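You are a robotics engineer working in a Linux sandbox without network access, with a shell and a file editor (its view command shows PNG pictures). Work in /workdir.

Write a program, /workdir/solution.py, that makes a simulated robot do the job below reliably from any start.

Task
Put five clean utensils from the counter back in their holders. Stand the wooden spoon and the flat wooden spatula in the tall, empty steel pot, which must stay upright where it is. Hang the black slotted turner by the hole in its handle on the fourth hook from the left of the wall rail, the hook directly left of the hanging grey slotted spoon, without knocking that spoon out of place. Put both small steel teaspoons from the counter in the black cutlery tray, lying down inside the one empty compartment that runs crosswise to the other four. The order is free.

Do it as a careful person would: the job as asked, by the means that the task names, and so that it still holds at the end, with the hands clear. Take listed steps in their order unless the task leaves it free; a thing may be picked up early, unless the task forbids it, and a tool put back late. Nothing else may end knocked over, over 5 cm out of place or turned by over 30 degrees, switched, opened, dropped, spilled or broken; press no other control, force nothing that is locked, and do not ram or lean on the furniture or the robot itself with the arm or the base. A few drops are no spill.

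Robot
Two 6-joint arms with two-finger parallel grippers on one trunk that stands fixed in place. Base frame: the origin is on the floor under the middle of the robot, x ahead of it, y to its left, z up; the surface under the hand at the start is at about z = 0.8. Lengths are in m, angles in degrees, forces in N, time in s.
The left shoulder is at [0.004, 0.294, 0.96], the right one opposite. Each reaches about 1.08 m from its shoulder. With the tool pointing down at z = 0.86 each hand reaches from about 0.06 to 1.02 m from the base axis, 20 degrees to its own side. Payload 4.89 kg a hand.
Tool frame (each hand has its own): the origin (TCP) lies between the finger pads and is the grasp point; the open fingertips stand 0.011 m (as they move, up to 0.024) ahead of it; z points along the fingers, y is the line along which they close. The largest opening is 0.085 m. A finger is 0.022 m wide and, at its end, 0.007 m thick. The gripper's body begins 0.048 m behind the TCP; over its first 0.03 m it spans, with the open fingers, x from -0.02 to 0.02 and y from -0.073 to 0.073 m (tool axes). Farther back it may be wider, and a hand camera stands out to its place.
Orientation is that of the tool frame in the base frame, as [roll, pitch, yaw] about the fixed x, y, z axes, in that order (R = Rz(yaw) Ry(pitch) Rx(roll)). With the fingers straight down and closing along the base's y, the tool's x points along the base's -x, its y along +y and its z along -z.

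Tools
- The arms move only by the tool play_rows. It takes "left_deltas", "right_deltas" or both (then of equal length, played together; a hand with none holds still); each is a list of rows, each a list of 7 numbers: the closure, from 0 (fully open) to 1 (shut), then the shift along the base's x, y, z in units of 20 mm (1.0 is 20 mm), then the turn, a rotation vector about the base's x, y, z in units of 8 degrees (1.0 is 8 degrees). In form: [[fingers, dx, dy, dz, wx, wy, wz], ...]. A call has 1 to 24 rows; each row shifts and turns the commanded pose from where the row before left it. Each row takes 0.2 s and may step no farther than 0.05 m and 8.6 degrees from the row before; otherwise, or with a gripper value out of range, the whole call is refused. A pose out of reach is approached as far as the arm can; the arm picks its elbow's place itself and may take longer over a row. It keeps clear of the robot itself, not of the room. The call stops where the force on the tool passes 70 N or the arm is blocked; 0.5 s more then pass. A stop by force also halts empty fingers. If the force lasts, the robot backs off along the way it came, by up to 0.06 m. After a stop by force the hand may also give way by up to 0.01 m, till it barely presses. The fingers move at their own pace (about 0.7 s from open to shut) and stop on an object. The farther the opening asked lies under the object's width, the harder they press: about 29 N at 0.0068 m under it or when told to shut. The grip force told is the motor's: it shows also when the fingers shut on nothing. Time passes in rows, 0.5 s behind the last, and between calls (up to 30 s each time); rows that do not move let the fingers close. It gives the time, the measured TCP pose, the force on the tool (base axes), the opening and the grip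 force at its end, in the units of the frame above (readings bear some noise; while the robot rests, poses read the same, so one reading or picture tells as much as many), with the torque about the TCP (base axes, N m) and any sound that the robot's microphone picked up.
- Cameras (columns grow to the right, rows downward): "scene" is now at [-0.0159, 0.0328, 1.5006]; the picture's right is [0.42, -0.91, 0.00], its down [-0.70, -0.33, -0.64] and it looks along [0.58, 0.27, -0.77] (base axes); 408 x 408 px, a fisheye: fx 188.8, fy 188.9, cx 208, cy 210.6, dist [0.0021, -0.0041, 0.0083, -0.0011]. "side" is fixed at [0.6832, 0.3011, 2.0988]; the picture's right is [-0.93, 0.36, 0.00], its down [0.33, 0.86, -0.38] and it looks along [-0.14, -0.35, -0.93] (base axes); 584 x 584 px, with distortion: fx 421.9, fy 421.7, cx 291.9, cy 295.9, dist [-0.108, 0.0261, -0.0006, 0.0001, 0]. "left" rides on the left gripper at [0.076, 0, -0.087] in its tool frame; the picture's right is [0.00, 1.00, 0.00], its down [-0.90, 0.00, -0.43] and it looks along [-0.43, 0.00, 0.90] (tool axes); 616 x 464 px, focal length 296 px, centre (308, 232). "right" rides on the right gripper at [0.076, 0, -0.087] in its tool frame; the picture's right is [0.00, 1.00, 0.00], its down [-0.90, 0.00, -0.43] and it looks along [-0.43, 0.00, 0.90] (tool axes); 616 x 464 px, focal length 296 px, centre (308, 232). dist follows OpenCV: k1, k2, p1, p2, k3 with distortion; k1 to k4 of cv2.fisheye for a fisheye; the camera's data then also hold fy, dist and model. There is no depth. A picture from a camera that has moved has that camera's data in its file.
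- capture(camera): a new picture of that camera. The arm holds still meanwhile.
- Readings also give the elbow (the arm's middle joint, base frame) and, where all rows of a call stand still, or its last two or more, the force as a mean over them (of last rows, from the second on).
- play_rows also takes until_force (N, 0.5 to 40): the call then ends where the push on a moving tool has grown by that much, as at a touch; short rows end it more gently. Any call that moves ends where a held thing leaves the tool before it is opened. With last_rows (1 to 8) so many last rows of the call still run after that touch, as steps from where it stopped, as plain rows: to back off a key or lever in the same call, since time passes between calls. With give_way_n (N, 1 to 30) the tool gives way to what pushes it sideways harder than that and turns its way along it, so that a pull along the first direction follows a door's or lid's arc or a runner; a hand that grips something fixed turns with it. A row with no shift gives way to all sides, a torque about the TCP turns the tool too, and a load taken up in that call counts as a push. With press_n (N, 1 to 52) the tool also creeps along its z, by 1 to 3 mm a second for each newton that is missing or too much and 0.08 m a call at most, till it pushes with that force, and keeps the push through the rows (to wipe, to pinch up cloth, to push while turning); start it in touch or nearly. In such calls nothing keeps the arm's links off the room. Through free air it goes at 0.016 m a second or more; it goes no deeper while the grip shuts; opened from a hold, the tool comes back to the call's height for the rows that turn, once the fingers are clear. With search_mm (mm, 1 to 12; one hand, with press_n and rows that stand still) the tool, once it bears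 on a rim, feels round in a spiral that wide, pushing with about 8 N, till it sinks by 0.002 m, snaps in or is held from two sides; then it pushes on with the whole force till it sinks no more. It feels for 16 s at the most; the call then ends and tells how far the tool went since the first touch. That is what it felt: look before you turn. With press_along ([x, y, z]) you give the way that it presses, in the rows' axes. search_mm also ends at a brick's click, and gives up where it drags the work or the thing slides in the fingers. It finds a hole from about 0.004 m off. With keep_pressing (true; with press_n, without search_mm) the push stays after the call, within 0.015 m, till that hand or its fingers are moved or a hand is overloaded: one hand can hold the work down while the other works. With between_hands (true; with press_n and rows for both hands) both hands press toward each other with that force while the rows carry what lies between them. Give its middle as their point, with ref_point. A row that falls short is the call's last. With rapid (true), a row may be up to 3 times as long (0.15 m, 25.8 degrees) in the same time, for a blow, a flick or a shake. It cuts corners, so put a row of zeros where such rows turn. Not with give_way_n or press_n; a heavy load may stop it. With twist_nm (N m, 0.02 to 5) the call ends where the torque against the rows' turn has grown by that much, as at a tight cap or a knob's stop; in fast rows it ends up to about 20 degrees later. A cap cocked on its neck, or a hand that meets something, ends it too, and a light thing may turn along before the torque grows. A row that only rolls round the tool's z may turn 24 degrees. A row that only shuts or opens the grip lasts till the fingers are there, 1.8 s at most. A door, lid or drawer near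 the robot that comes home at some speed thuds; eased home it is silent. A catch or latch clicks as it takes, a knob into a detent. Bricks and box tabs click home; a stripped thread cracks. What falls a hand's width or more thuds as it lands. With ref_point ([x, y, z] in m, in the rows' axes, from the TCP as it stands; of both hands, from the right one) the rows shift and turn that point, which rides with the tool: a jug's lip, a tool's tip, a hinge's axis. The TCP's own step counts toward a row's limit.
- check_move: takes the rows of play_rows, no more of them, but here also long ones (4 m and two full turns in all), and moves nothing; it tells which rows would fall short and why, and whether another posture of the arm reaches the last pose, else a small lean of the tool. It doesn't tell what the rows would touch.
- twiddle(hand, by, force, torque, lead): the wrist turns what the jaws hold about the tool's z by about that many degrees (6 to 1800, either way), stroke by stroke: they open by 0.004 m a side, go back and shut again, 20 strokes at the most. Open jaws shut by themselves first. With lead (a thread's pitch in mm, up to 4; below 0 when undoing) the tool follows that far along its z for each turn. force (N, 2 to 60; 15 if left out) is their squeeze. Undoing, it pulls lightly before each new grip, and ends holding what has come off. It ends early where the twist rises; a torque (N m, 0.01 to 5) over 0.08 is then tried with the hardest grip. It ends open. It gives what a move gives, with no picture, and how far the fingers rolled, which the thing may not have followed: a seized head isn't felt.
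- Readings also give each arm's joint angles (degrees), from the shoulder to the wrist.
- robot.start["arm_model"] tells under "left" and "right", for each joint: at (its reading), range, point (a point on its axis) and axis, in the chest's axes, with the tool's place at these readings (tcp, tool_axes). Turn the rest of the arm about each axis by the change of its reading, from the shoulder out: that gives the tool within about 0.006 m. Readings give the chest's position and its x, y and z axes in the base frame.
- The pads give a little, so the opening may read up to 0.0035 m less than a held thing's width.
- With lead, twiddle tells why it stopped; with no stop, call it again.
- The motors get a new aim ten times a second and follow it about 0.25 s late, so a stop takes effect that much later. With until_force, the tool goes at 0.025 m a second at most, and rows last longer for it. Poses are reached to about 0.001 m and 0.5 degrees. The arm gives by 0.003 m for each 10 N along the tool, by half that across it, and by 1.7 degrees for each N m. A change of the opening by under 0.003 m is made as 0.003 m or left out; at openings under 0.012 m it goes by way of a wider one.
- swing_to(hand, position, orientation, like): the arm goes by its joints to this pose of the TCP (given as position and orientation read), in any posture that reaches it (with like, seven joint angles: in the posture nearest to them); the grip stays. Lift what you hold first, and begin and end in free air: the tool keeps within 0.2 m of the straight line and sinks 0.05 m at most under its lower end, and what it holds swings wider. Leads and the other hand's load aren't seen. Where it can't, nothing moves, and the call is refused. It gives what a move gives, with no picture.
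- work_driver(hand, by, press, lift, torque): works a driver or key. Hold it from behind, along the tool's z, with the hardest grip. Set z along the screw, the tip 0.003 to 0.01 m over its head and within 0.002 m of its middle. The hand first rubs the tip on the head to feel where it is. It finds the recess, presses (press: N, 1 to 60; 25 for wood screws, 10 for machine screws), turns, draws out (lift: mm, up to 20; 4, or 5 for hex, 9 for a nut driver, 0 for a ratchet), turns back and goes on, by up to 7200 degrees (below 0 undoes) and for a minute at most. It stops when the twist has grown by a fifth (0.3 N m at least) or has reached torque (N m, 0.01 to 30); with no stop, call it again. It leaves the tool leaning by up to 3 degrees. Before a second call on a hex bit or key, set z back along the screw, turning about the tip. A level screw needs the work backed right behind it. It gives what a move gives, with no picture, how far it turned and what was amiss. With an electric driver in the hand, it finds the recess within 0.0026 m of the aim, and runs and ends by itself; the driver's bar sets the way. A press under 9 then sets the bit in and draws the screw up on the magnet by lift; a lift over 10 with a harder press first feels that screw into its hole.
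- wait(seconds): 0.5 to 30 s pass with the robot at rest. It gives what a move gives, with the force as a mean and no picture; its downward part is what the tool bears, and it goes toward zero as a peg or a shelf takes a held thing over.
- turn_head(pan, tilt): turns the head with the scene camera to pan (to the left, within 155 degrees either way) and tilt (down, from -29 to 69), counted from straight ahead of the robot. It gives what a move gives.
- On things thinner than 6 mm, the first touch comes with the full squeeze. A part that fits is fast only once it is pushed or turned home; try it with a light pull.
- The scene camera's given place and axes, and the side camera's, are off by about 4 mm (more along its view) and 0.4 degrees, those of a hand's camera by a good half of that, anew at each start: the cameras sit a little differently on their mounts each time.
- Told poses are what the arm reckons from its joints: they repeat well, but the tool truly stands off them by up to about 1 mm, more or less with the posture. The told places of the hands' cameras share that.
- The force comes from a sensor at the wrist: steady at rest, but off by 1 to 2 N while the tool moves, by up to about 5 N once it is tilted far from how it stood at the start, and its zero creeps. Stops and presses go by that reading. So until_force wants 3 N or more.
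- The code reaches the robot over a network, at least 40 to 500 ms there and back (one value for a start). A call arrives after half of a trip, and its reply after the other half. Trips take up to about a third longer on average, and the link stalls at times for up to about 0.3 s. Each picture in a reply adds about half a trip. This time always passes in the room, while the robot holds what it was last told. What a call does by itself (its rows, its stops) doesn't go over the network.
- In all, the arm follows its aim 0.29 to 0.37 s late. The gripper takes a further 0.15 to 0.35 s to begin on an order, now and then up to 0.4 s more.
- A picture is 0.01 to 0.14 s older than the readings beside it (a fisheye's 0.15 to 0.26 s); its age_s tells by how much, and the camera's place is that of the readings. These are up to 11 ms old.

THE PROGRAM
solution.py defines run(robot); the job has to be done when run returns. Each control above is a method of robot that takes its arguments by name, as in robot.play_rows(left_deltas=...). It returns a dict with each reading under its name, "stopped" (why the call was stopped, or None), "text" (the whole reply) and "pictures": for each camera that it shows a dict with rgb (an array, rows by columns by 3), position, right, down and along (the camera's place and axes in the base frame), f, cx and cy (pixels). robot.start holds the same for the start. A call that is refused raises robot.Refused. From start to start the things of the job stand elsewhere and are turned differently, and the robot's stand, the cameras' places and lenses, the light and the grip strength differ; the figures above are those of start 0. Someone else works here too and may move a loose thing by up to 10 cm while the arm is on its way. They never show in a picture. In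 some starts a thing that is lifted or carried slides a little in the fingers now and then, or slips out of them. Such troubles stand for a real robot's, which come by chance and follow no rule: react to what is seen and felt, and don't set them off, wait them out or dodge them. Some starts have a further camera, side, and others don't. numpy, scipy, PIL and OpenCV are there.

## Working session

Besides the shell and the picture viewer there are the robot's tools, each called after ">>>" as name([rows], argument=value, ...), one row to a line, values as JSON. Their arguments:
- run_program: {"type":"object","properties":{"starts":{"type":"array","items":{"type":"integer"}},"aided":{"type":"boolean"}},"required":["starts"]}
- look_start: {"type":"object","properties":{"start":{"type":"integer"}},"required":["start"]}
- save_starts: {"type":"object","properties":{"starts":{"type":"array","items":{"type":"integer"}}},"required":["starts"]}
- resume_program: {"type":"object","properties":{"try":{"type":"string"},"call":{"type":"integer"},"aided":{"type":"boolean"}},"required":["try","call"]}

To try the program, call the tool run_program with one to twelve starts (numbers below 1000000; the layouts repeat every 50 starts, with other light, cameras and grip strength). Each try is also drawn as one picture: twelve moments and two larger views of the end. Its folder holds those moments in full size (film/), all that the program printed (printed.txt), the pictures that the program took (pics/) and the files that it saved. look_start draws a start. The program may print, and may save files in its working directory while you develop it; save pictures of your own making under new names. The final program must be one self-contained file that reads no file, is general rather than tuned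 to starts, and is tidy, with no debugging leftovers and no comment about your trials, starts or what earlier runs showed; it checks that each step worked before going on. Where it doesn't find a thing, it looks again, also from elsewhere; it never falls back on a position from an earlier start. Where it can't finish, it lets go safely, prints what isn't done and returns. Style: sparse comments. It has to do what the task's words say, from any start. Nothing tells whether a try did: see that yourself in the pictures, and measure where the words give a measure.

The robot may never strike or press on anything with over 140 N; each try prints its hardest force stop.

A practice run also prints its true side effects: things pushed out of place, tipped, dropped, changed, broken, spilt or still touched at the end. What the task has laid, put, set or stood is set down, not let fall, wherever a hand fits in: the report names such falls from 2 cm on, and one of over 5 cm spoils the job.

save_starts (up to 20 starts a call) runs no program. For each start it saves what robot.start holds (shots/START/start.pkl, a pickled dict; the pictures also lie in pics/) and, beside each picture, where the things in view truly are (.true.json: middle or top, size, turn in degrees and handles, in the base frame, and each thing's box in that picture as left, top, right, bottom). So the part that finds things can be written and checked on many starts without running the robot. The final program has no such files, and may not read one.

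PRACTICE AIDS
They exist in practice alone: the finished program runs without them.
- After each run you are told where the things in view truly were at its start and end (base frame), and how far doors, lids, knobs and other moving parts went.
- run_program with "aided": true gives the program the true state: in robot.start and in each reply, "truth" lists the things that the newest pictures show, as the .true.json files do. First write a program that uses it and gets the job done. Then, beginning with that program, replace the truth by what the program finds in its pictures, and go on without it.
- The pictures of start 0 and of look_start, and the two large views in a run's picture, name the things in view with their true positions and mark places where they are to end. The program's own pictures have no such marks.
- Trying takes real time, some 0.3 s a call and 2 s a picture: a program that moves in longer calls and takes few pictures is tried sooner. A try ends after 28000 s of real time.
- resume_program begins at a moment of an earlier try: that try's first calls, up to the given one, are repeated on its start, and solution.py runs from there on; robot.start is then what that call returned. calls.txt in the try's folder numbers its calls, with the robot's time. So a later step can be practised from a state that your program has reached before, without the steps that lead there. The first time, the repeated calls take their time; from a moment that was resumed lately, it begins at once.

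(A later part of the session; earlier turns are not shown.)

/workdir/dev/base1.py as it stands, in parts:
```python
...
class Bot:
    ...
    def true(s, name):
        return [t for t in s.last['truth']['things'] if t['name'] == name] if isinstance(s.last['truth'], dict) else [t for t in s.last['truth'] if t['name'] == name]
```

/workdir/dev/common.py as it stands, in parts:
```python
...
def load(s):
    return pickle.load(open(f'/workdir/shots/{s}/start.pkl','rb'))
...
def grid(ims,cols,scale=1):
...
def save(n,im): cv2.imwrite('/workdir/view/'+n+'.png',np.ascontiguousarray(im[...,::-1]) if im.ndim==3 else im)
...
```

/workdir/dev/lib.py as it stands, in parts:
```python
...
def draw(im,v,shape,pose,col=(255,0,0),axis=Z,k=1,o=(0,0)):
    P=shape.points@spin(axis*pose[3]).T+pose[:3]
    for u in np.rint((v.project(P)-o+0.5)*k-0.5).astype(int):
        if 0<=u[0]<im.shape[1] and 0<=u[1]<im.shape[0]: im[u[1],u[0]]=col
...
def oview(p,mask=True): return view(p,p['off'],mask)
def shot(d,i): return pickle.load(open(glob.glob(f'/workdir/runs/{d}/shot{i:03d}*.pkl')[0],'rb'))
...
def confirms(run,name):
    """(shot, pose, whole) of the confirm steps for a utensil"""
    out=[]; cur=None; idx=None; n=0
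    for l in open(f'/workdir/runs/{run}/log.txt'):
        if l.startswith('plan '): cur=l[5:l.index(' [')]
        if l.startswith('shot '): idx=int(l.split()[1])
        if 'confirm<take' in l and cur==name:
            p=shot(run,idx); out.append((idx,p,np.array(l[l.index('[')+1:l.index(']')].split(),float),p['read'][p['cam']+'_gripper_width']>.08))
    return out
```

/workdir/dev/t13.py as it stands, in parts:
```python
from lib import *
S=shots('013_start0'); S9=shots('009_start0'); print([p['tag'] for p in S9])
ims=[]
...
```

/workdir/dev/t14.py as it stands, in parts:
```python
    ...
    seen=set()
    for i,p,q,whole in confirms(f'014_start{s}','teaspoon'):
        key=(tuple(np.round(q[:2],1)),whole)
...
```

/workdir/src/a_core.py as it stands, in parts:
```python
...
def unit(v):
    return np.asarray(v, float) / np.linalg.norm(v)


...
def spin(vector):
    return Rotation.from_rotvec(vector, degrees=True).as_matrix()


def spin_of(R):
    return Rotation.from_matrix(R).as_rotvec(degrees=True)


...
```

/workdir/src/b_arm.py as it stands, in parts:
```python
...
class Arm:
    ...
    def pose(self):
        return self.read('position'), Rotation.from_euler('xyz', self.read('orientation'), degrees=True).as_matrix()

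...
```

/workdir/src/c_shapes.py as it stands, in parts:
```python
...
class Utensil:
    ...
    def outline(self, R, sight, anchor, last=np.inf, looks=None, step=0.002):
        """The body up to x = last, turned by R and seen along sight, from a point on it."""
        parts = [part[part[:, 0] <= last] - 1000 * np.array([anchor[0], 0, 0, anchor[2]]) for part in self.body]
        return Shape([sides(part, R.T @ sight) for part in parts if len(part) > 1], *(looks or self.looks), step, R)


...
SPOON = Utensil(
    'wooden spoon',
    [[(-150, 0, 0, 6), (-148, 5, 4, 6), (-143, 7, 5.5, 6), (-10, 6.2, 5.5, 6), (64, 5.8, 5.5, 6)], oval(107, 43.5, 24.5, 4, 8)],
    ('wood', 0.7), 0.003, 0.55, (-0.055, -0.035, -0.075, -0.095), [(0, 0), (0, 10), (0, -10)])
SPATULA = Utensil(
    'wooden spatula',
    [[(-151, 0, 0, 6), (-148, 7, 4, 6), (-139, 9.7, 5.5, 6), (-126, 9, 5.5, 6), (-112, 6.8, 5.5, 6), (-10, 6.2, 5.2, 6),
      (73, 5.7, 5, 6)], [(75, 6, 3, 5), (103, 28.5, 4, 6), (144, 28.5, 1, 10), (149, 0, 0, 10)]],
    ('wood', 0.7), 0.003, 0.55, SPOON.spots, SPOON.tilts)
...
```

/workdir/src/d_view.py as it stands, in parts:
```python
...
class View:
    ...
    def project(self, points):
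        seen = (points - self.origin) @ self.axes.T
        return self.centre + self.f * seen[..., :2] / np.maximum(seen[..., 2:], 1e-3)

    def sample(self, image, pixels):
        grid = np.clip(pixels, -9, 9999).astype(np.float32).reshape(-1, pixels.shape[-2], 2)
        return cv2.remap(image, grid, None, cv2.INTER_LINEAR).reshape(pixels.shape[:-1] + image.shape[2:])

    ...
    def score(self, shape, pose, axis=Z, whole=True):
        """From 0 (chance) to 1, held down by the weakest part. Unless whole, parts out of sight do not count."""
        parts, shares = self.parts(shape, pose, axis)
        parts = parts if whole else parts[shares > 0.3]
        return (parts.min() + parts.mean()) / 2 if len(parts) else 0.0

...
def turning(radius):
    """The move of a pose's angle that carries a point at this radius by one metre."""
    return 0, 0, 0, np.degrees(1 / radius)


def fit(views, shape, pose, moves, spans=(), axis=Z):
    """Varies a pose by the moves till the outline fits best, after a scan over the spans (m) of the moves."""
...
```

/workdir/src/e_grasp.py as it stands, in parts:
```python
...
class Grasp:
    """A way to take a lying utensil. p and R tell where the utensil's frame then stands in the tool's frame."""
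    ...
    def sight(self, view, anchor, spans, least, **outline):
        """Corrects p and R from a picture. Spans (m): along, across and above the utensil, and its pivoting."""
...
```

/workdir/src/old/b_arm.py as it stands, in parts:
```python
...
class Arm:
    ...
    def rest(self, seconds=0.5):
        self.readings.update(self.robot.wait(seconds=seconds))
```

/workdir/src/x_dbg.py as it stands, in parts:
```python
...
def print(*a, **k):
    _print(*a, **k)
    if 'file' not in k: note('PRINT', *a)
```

View /workdir/view/a.png

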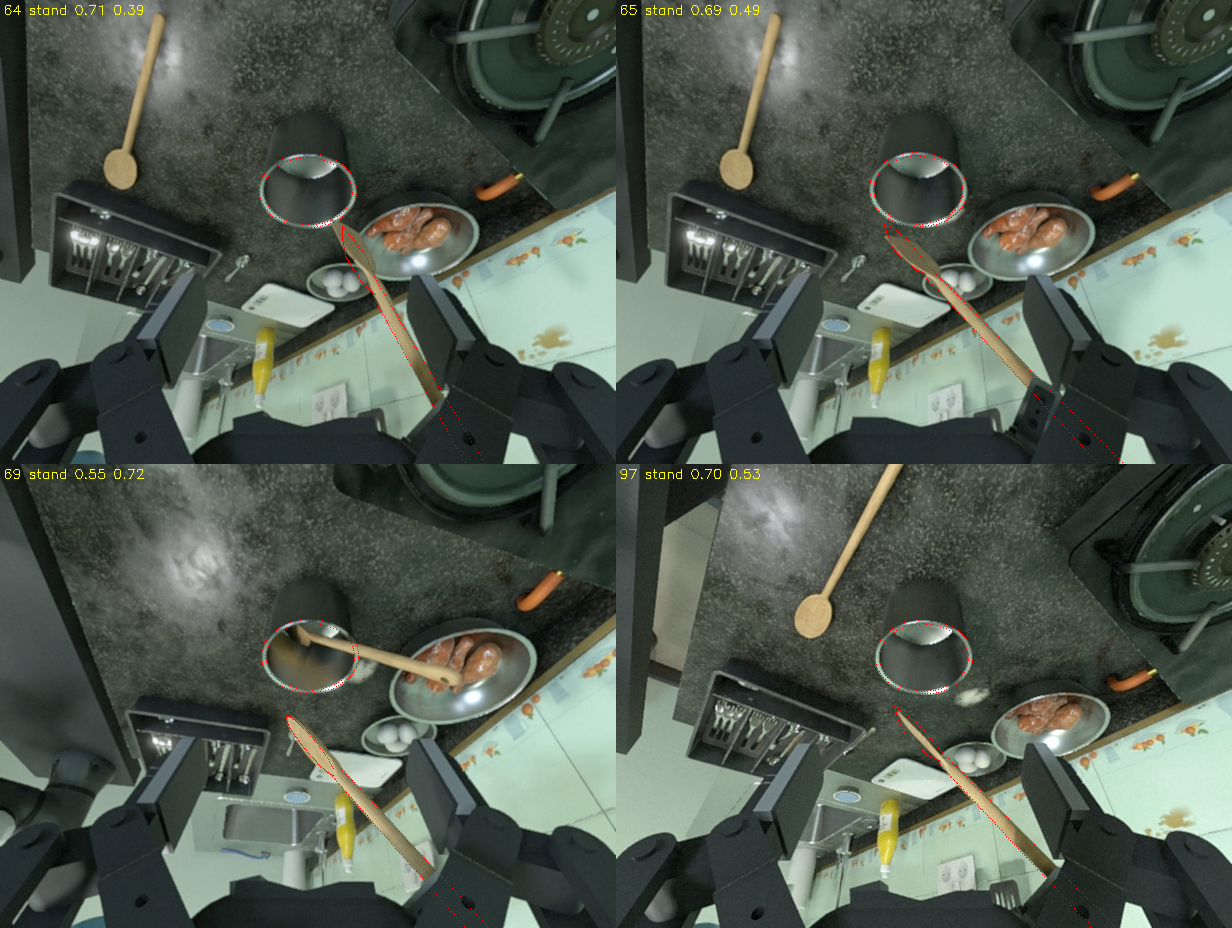

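```bash
cd /workdir/dev; cat > t16.py <<'E'
from lib import *
ims=[]
for run,i in [('014_start2',62),('014_start5',63),('014_start1',95)]:
    c=confirms(run,'wooden spatula'); c=[x for x in c if x[3]][-1]; idx,p,pose,_=c
    v=oview(p); xs=np.arange(0.04,0.18,0.0004); ys=np.arange(0.05,-0.05,-0.0004)
    G=np.stack([*np.meshgrid(xs,ys),np.full((len(ys),len(xs)),0.008)],-1)
    im=v.sample(p['rgb'],v.project(G@spin(Z*-pose[3])+pose[:3])).copy()
    for q in SPATULA.lying.points:
        u,w=int((q[0]-0.04)/0.0004),int((0.05-q[1])/0.0004)
        if 0<=u<im.shape[1]: im[w,u]=(255,0,0)
    ims.append(im)
for run,i,c in [('014_start2',64,(350,250)),('014_start2',65,(295,255)),('014_start5',65,(300,260)),('014_start1',97,(300,260)),('014_start3',37,(300,260)),('014_start4',96,(300,260))]:
    p=shot(run,i); im=p['rgb'][c[1]-50:c[1]+50,c[0]-70:c[0]+70]; ims.append(cv2.resize(im,(ims[0].shape[1],ims[0].shape[0]),interpolation=cv2.INTER_CUBIC))
save('a',grid(ims,3))
E
python3 t16.py
```

```text
(no output)
```

View /workdir/view/a.png

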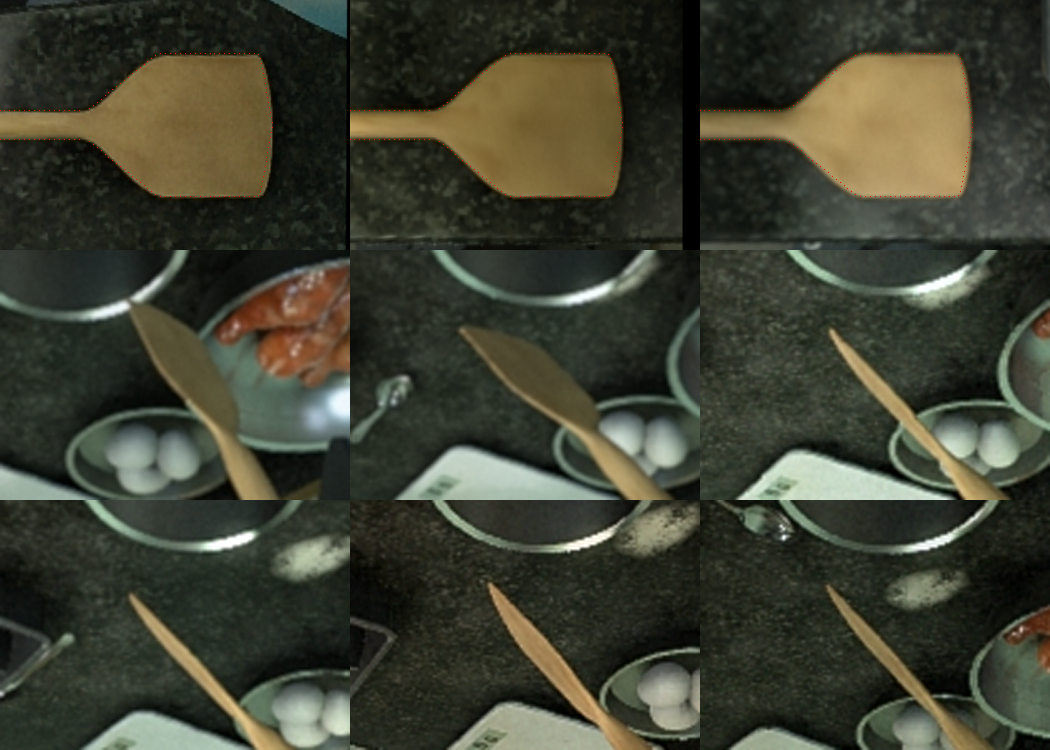

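```bash
cd /workdir/dev; cat > t17.py <<'E'
from lib import *
import ast
def held(run):
    """(shot idx, utensil, grasp) for stand shots"""
    out=[];cur=None
    for l in open(f'/workdir/runs/{run}/log.txt'):
        if l.startswith('plan '):
            name=l[5:l.index(' [')]; rest=l[l.index(']')+2:]; side=rest.split()[0]; ch=ast.literal_eval(rest[rest.index('('):rest.rindex(')')+1])
            cur=(name,side,ch)
        if l.startswith('shot ') and l.split()[2]=='stand': out.append((int(l.split()[1]),cur))
    return out
ims=[]
for run in ['013_start0']+[f'014_start{s}' for s in range(1,7)]:
    for i,(name,side,ch) in held(run):
        U=SPOON if 'spoon' in name else SPATULA
        if U is SPOON and run[-1] not in '26': continue
        p=shot(run,i); v=oview(p); arm=Arm(None,p['read'],side); g=Grasp(arm,U,np.array([.5,0,.8,0]),ch)
        anchor=np.array([ch[1],0,0.006]); t=time.time()
        a0,R0=g.pose(anchor)
        ok=g.sight(v,anchor,(0,0,0.006,0.06),0.3,last=75)
        at,R=g.pose(anchor); res=[]
        for roll in range(-60,61,12):
            Q=R@spin(X*roll); shape=U.outline(Q,unit(at+R[:,0]*0.17-v.origin),anchor)
            pose=fit([v],shape,at,[R[:,0],R[:,2],turning(shape.reach)],[0.03,0,0],R[:,1])
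            res.append((v.score(shape,pose,R[:,1],whole=False),roll,(pose[:3]-a0)@R[:,0],shape,pose))
        b=max(res,key=lambda r:r[0])
        print(run,i,name[7:],ok,'up',round((at-a0)@R0[:,2]*1000,1),'piv',round(spin_of(R0.T@R)[1],1),'best %.2f roll %d along %.1f'%(b[0],b[1],b[2]*1000),'|',' '.join('%.2f/%d'%(r[0],r[2]*1000) for r in res),round(time.time()-t,1))
        c=np.rint(v.project(at+R[:,0]*.16)).astype(int); o=c-(52,45); im=cv2.resize(p['rgb'][o[1]:o[1]+90,o[0]:o[0]+104],None,fx=2.5,fy=2.5,interpolation=cv2.INTER_CUBIC)
        draw(im,v,b[3],b[4],axis=R[:,1],k=2.5,o=o); ims.append(im)
save('a',grid(ims,4))
E
python3 t17.py
```

```text
013_start0 44 spatula True up -0.3 piv -0.2 best 0.63 roll -12 along 31.8 | 0.22/37 0.26/38 0.40/37 0.49/39 0.63/31 0.49/14 0.28/31 0.27/36 0.24/35 0.23/36 0.21/34 0.2
014_start1 97 spatula True up -0.8 piv -1.0 best 0.59 roll -12 along 36.1 | 0.22/39 0.29/34 0.45/38 0.50/38 0.59/36 0.55/7 0.27/39 0.24/29 0.22/36 0.22/36 0.22/34 0.1
014_start2 64 spatula True up 1.3 piv 20.2 best 0.62 roll -36 along 5.9 | 0.34/9 0.53/9 0.62/5 0.61/-29 0.54/-24 0.53/13 0.45/22 0.35/27 0.26/29 0.23/29 0.22/30 0.1
014_start2 65 spatula True up 0.6 piv 20.2 best 0.66 roll -36 along 4.0 | 0.32/22 0.50/15 0.66/3 0.63/-20 0.59/-22 0.48/19 0.43/18 0.32/26 0.24/27 0.26/23 0.22/28 0.1
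014_start2 69 spoon True up 1.3 piv 0.1 best 0.73 roll 12 along 0.8 | 0.33/32 0.51/7 0.70/0 0.66/3 0.41/28 0.72/0 0.73/0 0.50/6 0.23/28 0.22/24 0.19/39 0.1
014_start3 37 spatula True up -0.4 piv 0.5 best 0.72 roll 0 along 5.2 | 0.29/38 0.36/38 0.47/36 0.49/34 0.54/35 0.72/5 0.32/38 0.31/27 0.26/33 0.24/36 0.25/35 0.1
014_start4 96 spatula True up -0.6 piv -0.1 best 0.58 roll -12 along 30.2 | 0.21/32 0.24/39 0.39/39 0.47/39 0.58/30 0.48/6 0.29/39 0.26/28 0.21/29 0.19/31 0.20/31 0.1
014_start5 65 spatula True up 0.0 piv -0.1 best 0.61 roll -12 along 31.6 | 0.25/37 0.27/37 0.40/39 0.51/33 0.61/31 0.40/29 0.29/38 0.25/34 0.23/28 0.23/27 0.23/29 0.1
014_start6 115 spatula True up -0.4 piv -0.3 best 0.60 roll -12 along 30.9 | 0.25/31 0.28/38 0.44/37 0.52/37 0.60/30 0.51/5 0.28/34 0.28/36 0.26/36 0.21/30 0.19/30 0.1
014_start6 130 spoon True up 0.9 piv 0.8 best 0.79 roll 0 along 2.4 | 0.26/31 0.47/22 0.74/0 0.78/2 0.73/16 0.79/2 0.48/29 0.30/35 0.27/34 0.33/38 0.29/37 0.1
```

View /workdir/view/a.png

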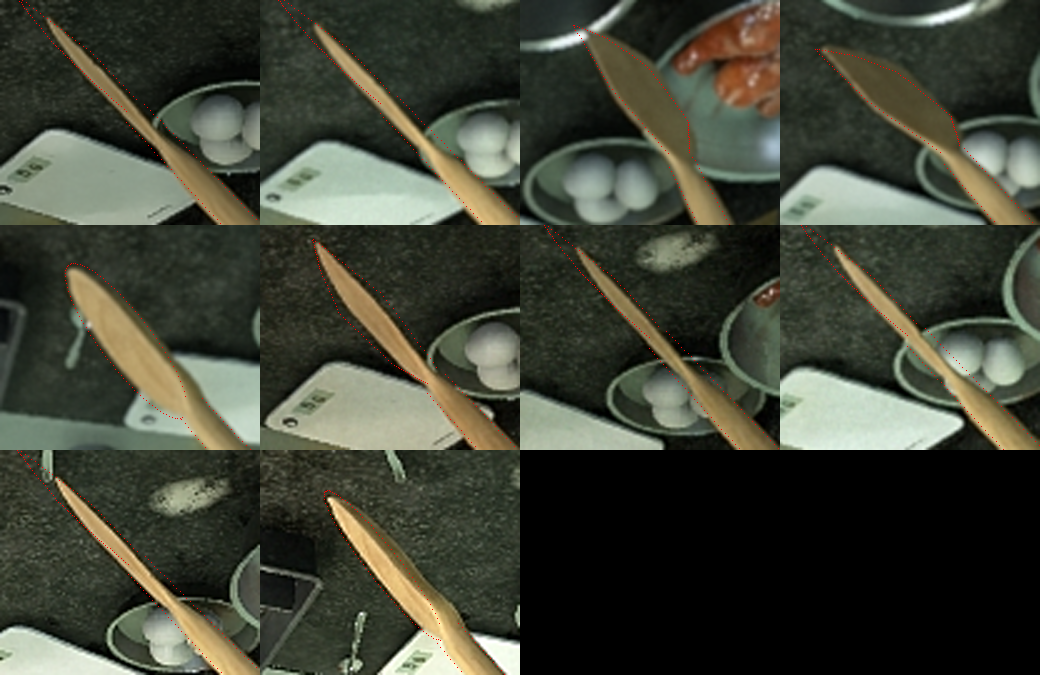

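```bash
cd /workdir; grep -n -E 'sight_hook|thread|poise|sight |hang|PRINT' runs/014_start5/log.txt | grep -v 'score sight<' | sed 's/  */ /g; s/ j7 [-0-9.]*//' | cut -c1-175 | head -64; ls runs/014_start5 | grep -v shot
```

```text
33:62 r move<sight_hook [ 0.7319 -0.1056 1.407 ] err [0.1 0.6 0.2] F [-3.4 0.8 -2.8] w 0.0853 
34:shot 8 sight_hook right
35:65 r move<sight_hook [ 0.5496 -0.1499 1.2005] err [-0.4 0.1 0.5] F [-1.8 0.5 -1. ] w 0.0853 
36:70 l move<sight_hook [ 0.8088 -0.0026 1.4296] err [-0.3 -0.3 0. ] F [ 1.1 1.7 -2.3] w 0.0853 
37:shot 9 sight_hook left
38: score sight_hook<hang 0.5 [ 0.8718 -0.1064 1.4218 0. ]
39: score sight_hook<hang 0.37 [ 0.8719 -0.1064 1.4218 0. ]
40: score sight_hook<hang 0.5 [ 0.8719 -0.1064 1.4218 0. ]
52:86 r feel<take [ 0.5884 -0.0596 0.8249] err [-0.1 0.2 4.8] F [-1.4 0.6 -0.6] w 0.038 stopped in row 7 (right hand): the force on the tool changed by as much as was asked; t
56:96 r move<hang [ 0.7219 -0.1064 1.4093] err [ 0.5 0. -0.2] F [-3. 0.5 -3.3] w 0.0196 
59: sight True [-3. -0. -0.9] 0.0 hole [ 0.8305 -0.1064 1.4217]
60:shot 13 hang right
62: sight True [-0. -0. -0.] 0.0 hole [ 0.8305 -0.1064 1.4217]
63:98 r feel<poise [ 0.74 -0.1064 1.4198] err [ 0.4 0. -0.5] F [-2.7 0.3 -2.9] w 0.0196 
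66: sight True [-1. -0. -0.1] 0.0 hole [ 0.8496 -0.1064 1.4324]
67:100 r feel<poise [ 0.7612 -0.1065 1.4197] err [ 0.6 -0.1 -0.4] F [-3. 0.8 -3.2] w 0.0196 
70: sight True [-0.1 -0. 0.2] 0.0 hole [ 0.8709 -0.1065 1.4325]
71:101 r feel<poise [ 0.7613 -0.1065 1.4166] err [ 0.8 -0.1 0.7] F [-2.7 0.3 -2.7] w 0.0196 
74: sight True [ 0.3 -0. 0.1] 0.2 hole [ 0.8706 -0.1065 1.4296]
75:103 r feel<thread [ 0.7641 -0.1066 1.4035] err [ 1. -0.2 0.2] F [ 0.9 1.2 -1.2] w 0.0196 
78: sight True [-0.6 -0. 6.6] 6.8 hole [ 0.871 -0.1066 1.4258]
79:104 r feel<thread [ 0.7615 -0.1063 1.4188] err [ 0.1 0.1 -0.2] F [-2.1 0.6 -2.5] w 0.0196 
82: sight True [0.8 0. 1.1] 0.3 hole [ 0.8692 -0.1063 1.4293]
83:106 r feel<hang [ 0.7615 -0.107 1.4217] err [-1. -0.6 -0.9] F [-2.2 0.4 -2.9] w 0.0196 
84:109 r feel<poise [ 0.7416 -0.1163 1.4185] err [ 0.4 -0.1 -0.2] F [-1.9 0.6 -2.8] w 0.0196 
87: sight True [0.3 0. 0.1] 0.4 hole [ 0.848 -0.1052 1.432 ]
88:111 r feel<poise [ 0.7636 -0.1158 1.4194] err [0. 0.4 0.1] F [-2.8 0.8 -2.7] w 0.0196 
91: sight True [ 0.1 0. -0.2] -0.0 hole [ 0.8701 -0.1047 1.4318]
92:112 r feel<poise [ 0.7638 -0.1159 1.4156] err [0.2 0.3 0.1] F [-2.3 0.8 -2.8] w 0.0196 
95: sight True [-0.2 -0. 0.2] 0.1 hole [ 0.8704 -0.1048 1.4283]
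96:113 r feel<thread [ 0.7657 -0.1156 1.403 ] err [-0.3 0.6 0.3] F [-2.8 0.4 -1.8] w 0.0196 
99: sight True [0.1 0. 7.3] 7.7 hole [ 0.8684 -0.1051 1.4265]
100:115 r feel<thread [ 0.7647 -0.1165 1.4115] err [-0.4 -0.4 -7.3] F [-2. 0.3 -2.2] w 0.0196 
103: sight True [0.4 0. 0.2] 0.3 hole [ 0.8683 -0.1055 1.428 ]
104:117 r feel<hang [ 0.7616 -0.1194 1.4115] err [ -3.9 -2. -11.6] F [-2.2 0.3 -2.1] w 0.0196 
105:120 r feel<poise [ 0.746 -0.1294 1.4114] err [-0. -0.1 -0.6] F [-2.5 0.5 -2.4] w 0.0196 
108: sight True [ 0.7 -0. 0.9] 0.0 hole [ 0.8463 -0.1083 1.4324]
109:122 r feel<poise [ 0.7684 -0.1294 1.4112] err [-0.6 -0.3 -0.3] F [-3.3 0.7 -3. ] w 0.0196 
112: sight True [-1.1 -0. -0.6] 0.3 hole [ 0.8698 -0.108 1.4322]
113:123 r feel<poise [ 0.768 -0.1291 1.4078] err [ 0.2 0.3 -0.1] F [-2.7 0.2 -2.2] w 0.0196 
116: sight True [ 0.6 -0. 0.5] 0.2 hole [ 0.8688 -0.108 1.4284]
117:124 r feel<thread [ 0.7724 -0.1291 1.3954] err [ 0.7 0.2 -0.1] F [2.3 2.4 0.5] w 0.0196 
120: sight True [-0.4 0. 4.2] 3.9 hole [ 0.8709 -0.1083 1.422 ]
121:126 r feel<thread [ 0.769 -0.1297 1.4063] err [-0.2 -0.6 -2.7] F [-1.9 0.5 -3.1] w 0.0196 
124: sight True [ 0.1 0. -0. ] 0.7 hole [ 0.8687 -0.1087 1.4266]
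125:127 r feel<hang [ 0.7683 -0.1294 1.4068] err [-1. -1.7 -7.2] F [-1.9 0.5 -2.2] w 0.0196 
126:PRINT Setback: the hook is out of reach with this grip
128:142 r feel<recover [ 0.5911 -0.0604 0.8321] err [-0.6 -0.5 2.8] F [0. 0.2 0.9] w 0.0196 stopped in row 20 (right hand): the force on the tool changed by as much as was ask
160:208 r move<sight_hook [ 0.7321 -0.1067 1.4067] err [ 0.3 -0.5 -0.1] F [-3.3 0.6 -2.4] w 0.0853 
161:shot 36 sight_hook right
162:211 r move<sight_hook [ 0.5503 -0.1504 1.2007] err [ 0.3 -0.4 0.7] F [-1.3 0.5 -0.3] w 0.0853 
163:216 l move<sight_hook [ 0.808 -0.003 1.4296] err [-1.1 -0.7 0. ] F [ 1.1 2.4 -2.3] w 0.0853 
164:shot 37 sight_hook left
165: score sight_hook<hang 0.47 [ 0.8718 -0.1068 1.4218 0. ]
166: score sight_hook<hang 0.33 [ 0.8722 -0.1068 1.4218 0. ]
167: score sight_hook<hang 0.47 [ 0.8722 -0.1068 1.4218 0. ]
179:232 r feel<take [ 0.5862 -0.0605 0.8248] err [0.2 0. 4.7] F [-1.7 0.6 0. ] w 0.038 stopped in row 7 (right hand): the force on the tool changed by as much as was asked; th
183:242 r move<hang [ 0.7206 -0.1072 1.4091] err [-1.1 -0.4 -0.4] F [-3.2 1.1 -2.8] w 0.0196 
186: sight True [ 9. -0. 1.4] 3.0 hole [ 0.8166 -0.1073 1.4222]
187:shot 41 hang right
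189: sight True [0. 0.4 0. ] -0.0 hole [ 0.8166 -0.1076 1.4222]
190:246 r feel<poise [ 0.7521 -0.1163 1.4248] err [-0.3 0.2 -0.3] F [-2.5 1.2 -2.5] w 0.0196 
193: sight True [-0.2 0. -0.2] 0.2 hole [ 0.8484 -0.1066 1.4321]
194:248 r feel<poise [ 0.7746 -0.1166 1.4246] err [ 0.4 -0.1 -0.9] F [-2.5 0.6 -2.5] w 0.0196 
calls.txt
film
film.png
fits.pkl
log.txt
pics
printed.txt
solution.py
```

```bash
cd /workdir; for r in 013_start0 014_start1 014_start2 014_start3 014_start4 014_start5 014_start6; do echo $r; grep -E 'score sight_hook' runs/$r/log.txt | tail -1 | cut -c25-; grep -A9 -E 'feel<poise' runs/$r/log.txt | grep -E 'feel<(poise|thread)|   sight' | tail -6 | sed 's/  */ /g; s/ j7 [-0-9.]*//; s/ w 0.*//' | cut -c1-100; done; cd dev; python3 - <<'E'
from lib import *
ims=[]
for run,idx in [('014_start5',[16,17,18,22,26,27])]:
  for i in idx:
    p=shot(run,i); v=oview(p); tip=np.array([0.8719,-0.1064,1.4218]); c=np.rint(v.project(tip)).astype(int); o=c-(26,24)
    im=cv2.resize(p['rgb'][o[1]:o[1]+48,o[0]:o[0]+52],None,fx=7,fy=7,interpolation=cv2.INTER_CUBIC); im=(255*(im/255.)**.7).astype(np.uint8)[::-1,::-1].copy()
    cv2.putText(im,str(i),(3,14),0,.5,(255,255,0),1); ims.append(im)
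save('a',grid(ims,3))
E
```

```text
013_start0
 0.47 [ 0.8726 -0.0574  1.4231  0.    ]
014_start1
 0.46 [ 0.9191 -0.0057  1.4218  0.    ]
 sight True [ 0.2 -0. 0.2] 0.2 hole [ 0.916 -0.0065 1.4326]
102 r feel<poise [ 0.8145 -0.0171 1.4012] err [ 0.8 -0.6 0.1] F [ 0.9 -2.8 -1.5]
 sight True [ 0.2 -0. 0.2] 0.5 hole [ 0.9171 -0.0063 1.4283]
103 r feel<thread [ 0.8172 -0.0164 1.3897] err [0.2 0.1 0.5] F [ 4.1 -1.6 -0.6]
 sight True [-0.4 0. -0. ] -0.2 hole [ 0.9203 -0.0053 1.4164]
104 r feel<thread [ 0.8177 -0.0163 1.3858] err [0.2 0.3 0. ] F [ 1.1 -2.4 -1.1]
014_start2
 0.45 [ 0.8711 -0.0557  1.4222  0.    ]
 sight True [-0.7 -0. 0.1] -0.3 hole [ 0.87 -0.0554 1.4328]
103 r feel<poise [ 0.7606 -0.066 1.4175] err [0.1 0. 0.1] F [-0.8 -1.2 -0.5]
 sight True [ 0.4 -0. 0.2] 0.0 hole [ 0.869 -0.0557 1.4291]
105 r feel<thread [ 0.7636 -0.066 1.4052] err [ 0.3 -0. 0.6] F [-1.1 -1.3 0.2]
 sight True [-0.1 -0. -0.1] 0.7 hole [ 0.8721 -0.0557 1.417 ]
107 r feel<thread [ 0.7663 -0.0653 1.3871] err [-0.1 0.4 -0.4] F [-0.7 -1.6 0.2]
014_start3
 0.53 [ 0.9222 -0.1073  1.4214  0.    ]
 sight True [0.2 0. 0. ] 0.2 hole [ 0.9191 -0.107 1.432 ]
99 r feel<poise [ 0.8161 -0.1288 1.4062] err [-0.1 -0.1 0.4] F [ 0.6 -0.9 -0.6]
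 sight True [0.1 0. 0.4] 0.3 hole [ 0.919 -0.1071 1.4288]
101 r feel<thread [ 0.8201 -0.1292 1.393 ] err [ 0.5 -0.5 -0.4] F [ 0. -1.1 -1.3]
 sight True [-0.2 0. 0.2] 0.0 hole [ 0.9233 -0.1076 1.4152]
102 r feel<thread [ 0.8202 -0.129 1.39 ] err [-0.2 -0.3 -0.1] F [-0.2 -0.8 -0.8]
014_start4
 0.46 [ 0.8723 -0.0566  1.4222  0.    ]
 sight True [-0.1 0. 0.5] 0.2 hole [ 0.8704 -0.057 1.4328]
113 r feel<poise [ 0.7628 -0.0678 1.4169] err [ 0.2 -0. -0.6] F [-0.3 -1.8 -1.7]
 sight True [-0.2 0. 0.4] 0.0 hole [ 0.871 -0.0568 1.4288]
115 r feel<thread [ 0.7644 -0.0671 1.404 ] err [-0.3 0.7 -0.3] F [-1.6 -0.8 -1.5]
 sight True [-0.1 0. -0.7] 0.2 hole [ 0.8729 -0.0561 1.4155]
117 r feel<thread [ 0.768 -0.067 1.3869] err [ 0.2 0.6 -0.2] F [-0.7 -1.7 -1.8]
014_start5
 0.47 [ 0.8722 -0.1068  1.4218  0.    ]
 sight True [-11.9 0. 0.5] -0.3 hole [ 0.8821 -0.1056 1.4356]
250 r feel<poise [ 0.7627 -0.1175 1.4174] err [-0.3 0.2 0.2] F [-2.4 0.4 -2.3]
 sight True [ 0.2 -0. -0.4] 0.2 hole [ 0.8701 -0.1065 1.4283]
251 r feel<thread [ 0.7653 -0.1174 1.4051] err [-0.1 0.3 0. ] F [-2.8 0.7 -2.1]
 sight True [ 0.1 -0. -0.4] -0.0 hole [ 0.8727 -0.1064 1.4156]
253 r feel<thread [ 0.7684 -0.1176 1.3879] err [-0.2 -0.2 0.4] F [-3.5 0.8 -2.9]
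014_start6
 0.47 [ 0.8718 -0.0573  1.4213  0.    ]
 sight True [-0.2 -0. 0.2] -0.2 hole [ 0.8696 -0.0566 1.4325]
217 r feel<poise [ 0.7636 -0.0785 1.4159] err [-0.3 -0. 0.6] F [-1.5 0.6 -1. ]
 sight True [ 0. 0. -0.2] 0.2 hole [ 0.8698 -0.0569 1.4282]
219 r feel<thread [ 0.7661 -0.0788 1.4033] err [-0. -0.3 0.3] F [-1.4 0.8 -1.1]
 sight True [-0.4 0. 0.2] 0.7 hole [ 0.8725 -0.0572 1.4162]
222 r feel<thread [ 0.7692 -0.0785 1.3854] err [-0. -0.5 -0.2] F [-1.7 0.5 -1.7]
```

View /workdir/view/a.png

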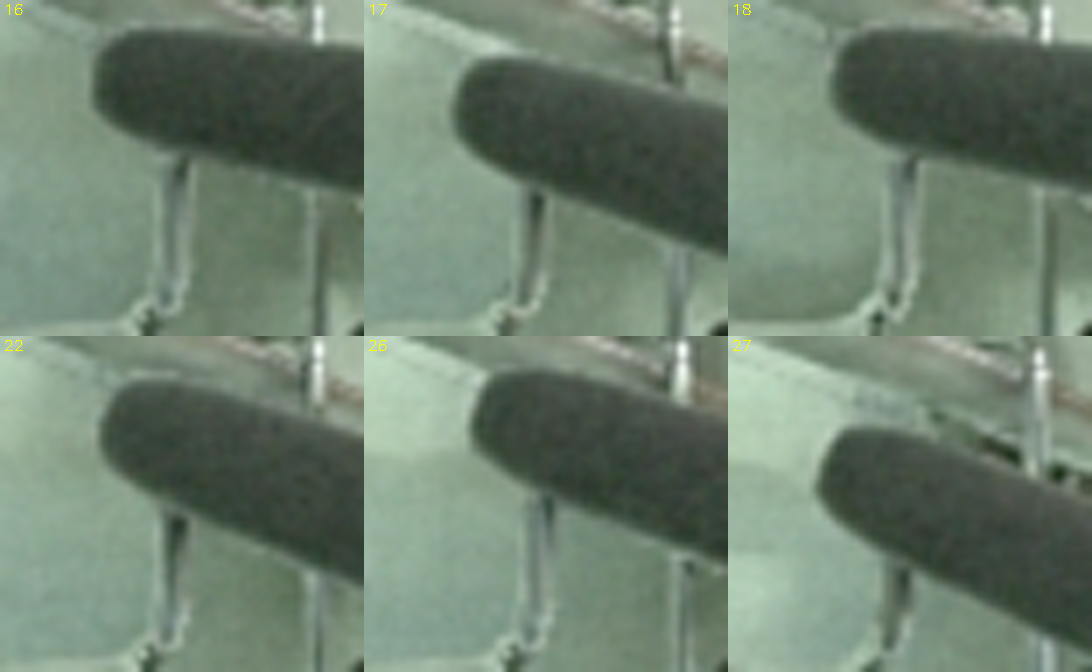

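```bash
cd /workdir; grep -E '^shot 4[0-9]' runs/014_start5/log.txt | tr '\n' ' '; cd dev; python3 fs.py 014_start5 13:4,41:4,16:1.5,44:1.5,16:8,44:8 2 0.9
```

```text
shot 40 watch_handle left shot 41 hang right shot 42 watch_handle left shot 43 watch_handle left shot 44 watch_handle left shot 45 watch_handle left shot 46 watch_handle left shot 47 watch_handle left shot 48 watch_handle left shot 49 watch_handle left 
```

View /workdir/view/a.png

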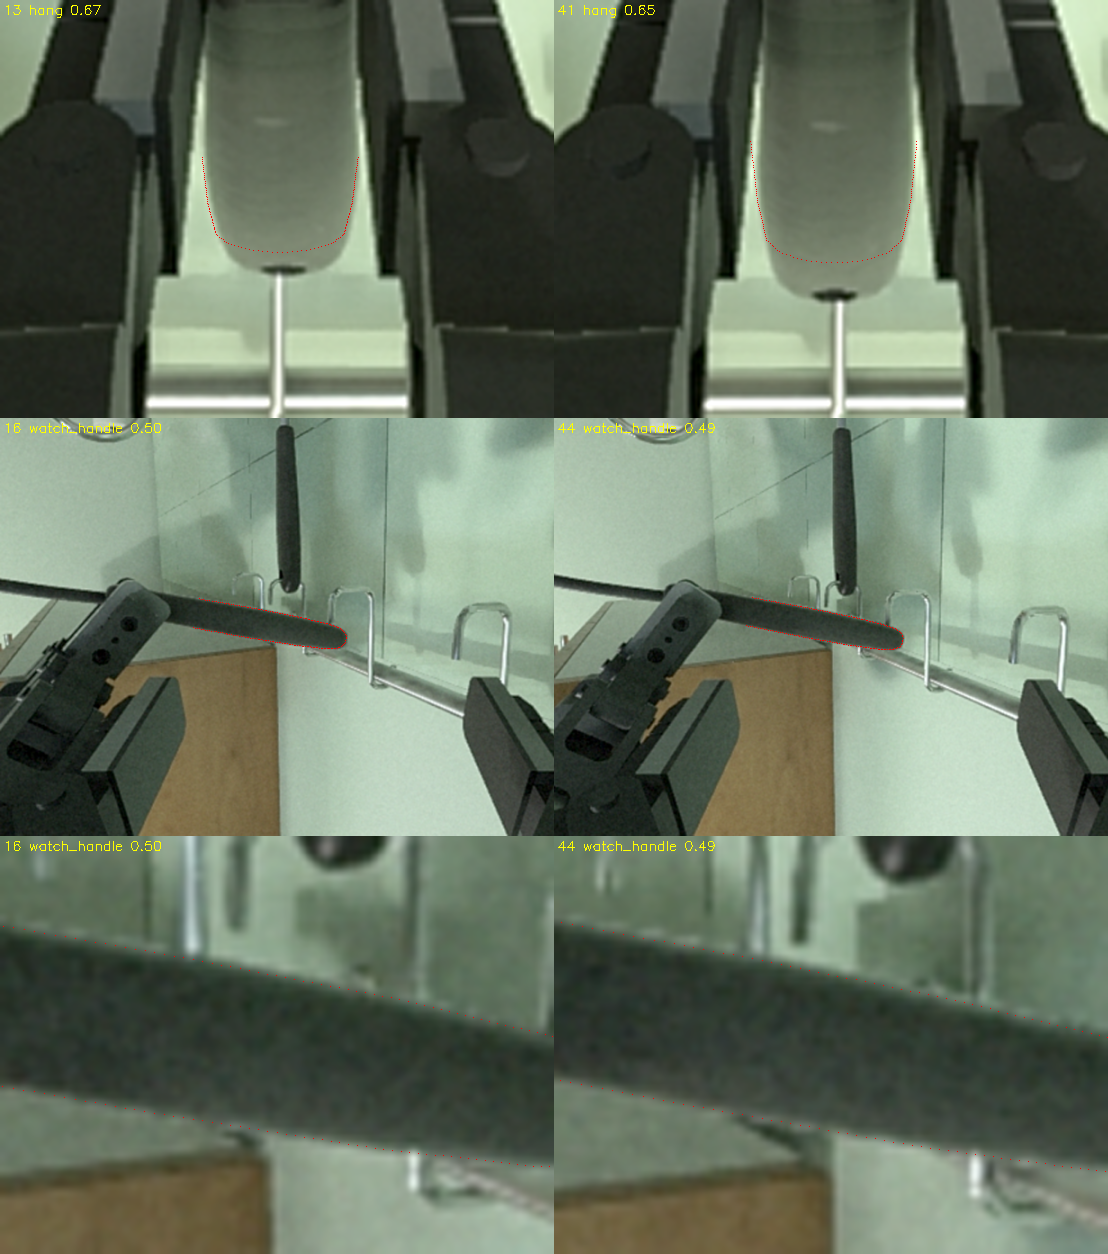

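```bash
cd /workdir; ls shots | tr '\n' ' '; cat dev/common.py | head -40; cat dev/t13.py | head -40; cat dev/t15.py | head -30; python3 -c "
import json,glob
f=glob.glob('/workdir/shots/1/pics/*scene*.true.json')[0]; print(json.dumps(json.load(open(f)))[:1200])"
```

```text
0 1 10 11 12 13 14 15 16 17 18 19 2 20 21 22 23 24 25 26 27 28 29 3 30 31 32 33 34 35 36 37 38 39 4 5 6 7 8 9 import pickle, json, glob, numpy as np, os, cv2
def load(s):
    return pickle.load(open(f'/workdir/shots/{s}/start.pkl','rb'))
def truth(s):
    th={}
    for f in glob.glob(f'/workdir/shots/{s}/pics/*.true.json'):
        for t in json.load(open(f))['things']:
            th[(t['name'],tuple(t.get('centre',t.get('top',()))))]=t
    return [th[k] for k in sorted(th)]
def grid(ims,cols,scale=1):
    h=max(i.shape[0] for i in ims); w=max(i.shape[1] for i in ims)
    rows=(len(ims)+cols-1)//cols
    o=np.zeros((rows*h,cols*w,3),np.uint8)
    for k,i in enumerate(ims):
        if i.ndim==2: i=np.dstack([i]*3)
        o[k//cols*h:k//cols*h+i.shape[0],k%cols*w:k%cols*w+i.shape[1]]=i
    if scale!=1: o=cv2.resize(o,None,fx=scale,fy=scale,interpolation=cv2.INTER_CUBIC if scale>1 else cv2.INTER_AREA)
    return o
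def save(n,im): cv2.imwrite('/workdir/view/'+n+'.png',np.ascontiguousarray(im[...,::-1]) if im.ndim==3 else im)
def shots(d):
    return [pickle.load(open(f,'rb')) for f in sorted(glob.glob(f'/workdir/runs/{d}*/shot*.pkl'))]
def project(p,P):
    d=np.asarray(P,float)-p['position']
    z=d@p['along']
    return np.stack([p['cx']+p['f']*(d@p['right'])/z,p['cy']+p['f']*(d@p['down'])/z],-1)
def ray(p,uv):
    uv=np.asarray(uv,float)
    d=p['along']+((uv[...,0:1]-p['cx'])*p['right']+(uv[...,1:2]-p['cy'])*p['down'])/p['f']
    return d/np.linalg.norm(d,axis=-1,keepdims=True)
def rect(p,o,a,b,na,nb,res,interp=cv2.INTER_CUBIC):
    i,j=np.meshgrid(np.arange(na),np.arange(nb))
    P=np.asarray(o,float)+i[...,None]*res*np.asarray(a,float)+j[...,None]*res*np.asarray(b,float)
    uv=(project(p,P)-0.5).astype(np.float32)
    return cv2.remap(p['rgb'],uv[...,0],uv[...,1],interp)
def gridlines(im,step,col=(255,0,0)):
    im=im.copy()
    im[::step,::3]=col; im[::3,::step]=col
    return im
def ray_any(p,uv):
    K=np.array([[p['f'],0,p['cx']],[0,p.get('fy',p['f']),p['cy']],[0,0,1.]])
from lib import *
S=shots('013_start0'); S9=shots('009_start0'); print([p['tag'] for p in S9])
ims=[]
t=np.array([.348,-.094,.804,186])
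for p,off in ((S[41],S[41]['off']),(S[40],S[40]['off']),(S9[5],S[41]['off'])):
    v=view(p,off); im=cv2.resize((255*(p['rgb'][20:300,230:400]/255.)**.75).astype(np.uint8),None,fx=2,fy=2,interpolation=cv2.INTER_CUBIC); ims.append(im)
v=oview(S[41])
for ch,pol in (('steel',.6),('steel',0),('grey',0),('grey',.3),('fine',0),('fine',.3)):
    sh=TEASPOON.outline(np.eye(3),-Z,np.zeros(3),looks=(ch,pol)); q=v.settle(sh,t,.008); f=v.settle(sh,np.array([.432,-.09,.804,5]),.008); f2=v.settle(sh,np.array([.407,-.088,.804,7]),.008)
    print(ch,pol,q,v.parts(sh,q)[0],'false',v.parts(sh,f)[0],v.parts(sh,f2)[0])
save('a',grid(ims,3))
from lib import *
ims=[]
for s,k in ((2,0),(2,-1),(3,-1),(5,-1),(6,0),(1,0)):
    p=[p for p in shots(f'014_start{s}') if p['tag']=='count_laid'][k]
    ims.append(cv2.resize((255*(p['rgb'][0:320,245:371]/255.)**.75).astype(np.uint8),None,fx=1.5,fy=1.5,interpolation=cv2.INTER_CUBIC))
save('a',grid(ims,6))
{"time_s": 0.0, "things": [{"name": "wooden spoon", "centre": [0.387, 0.269, 0.808], "size": [0.299, 0.048, 0.016], "yaw": -89.0, "tilt": 0, "foot_top_z": [0.8, 0.816], "handles": [[0.386, 0.328, 0.806]], "box": [113, 246, 177, 260]}, {"name": "oil pot", "top": [0.524, 0.265, 0.804], "size": [0.085, 0.085], "yaw": -40.0}, {"name": "wooden spatula", "centre": [0.29, 0.17, 0.806], "size": [0.297, 0.057, 0.011], "yaw": -90.0, "tilt": 0, "foot_top_z": [0.8, 0.811], "handles": [[0.29, 0.231, 0.806]], "box": [129, 267, 201, 283]}, {"name": "turner", "centre": [0.59, 0.04, 0.81], "size": [0.327, 0.077, 0.019], "yaw": -180.0, "tilt": 0, "foot_top_z": [0.8, 0.819], "handles": [[0.695, 0.04, 0.809]], "box": [188, 193, 206, 247]}, {"name": "fourth utensil rail hook", "top": [0.937, -0.007, 1.405], "size": [0.008, 0.015], "yaw": -90.0}, {"name": "teaspoon", "centre":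 [0.55, 0.13, 0.807], "size": [0.14, 0.029, 0.014], "yaw": -180.0, "tilt": 0, "foot_top_z": [0.8, 0.814], "handles": [[0.569, 0.13, 0.807]], "box": [174, 214, 181, 237]}, {"name": "cutlery tray", "top": [0.44, -0.042, 0.804], "size": [0.262, 0.056], "yaw": 0.0}, {"name": "teaspoon", "centre": [0.63, -0.211, 0.807], "size": [0.14, 0
```

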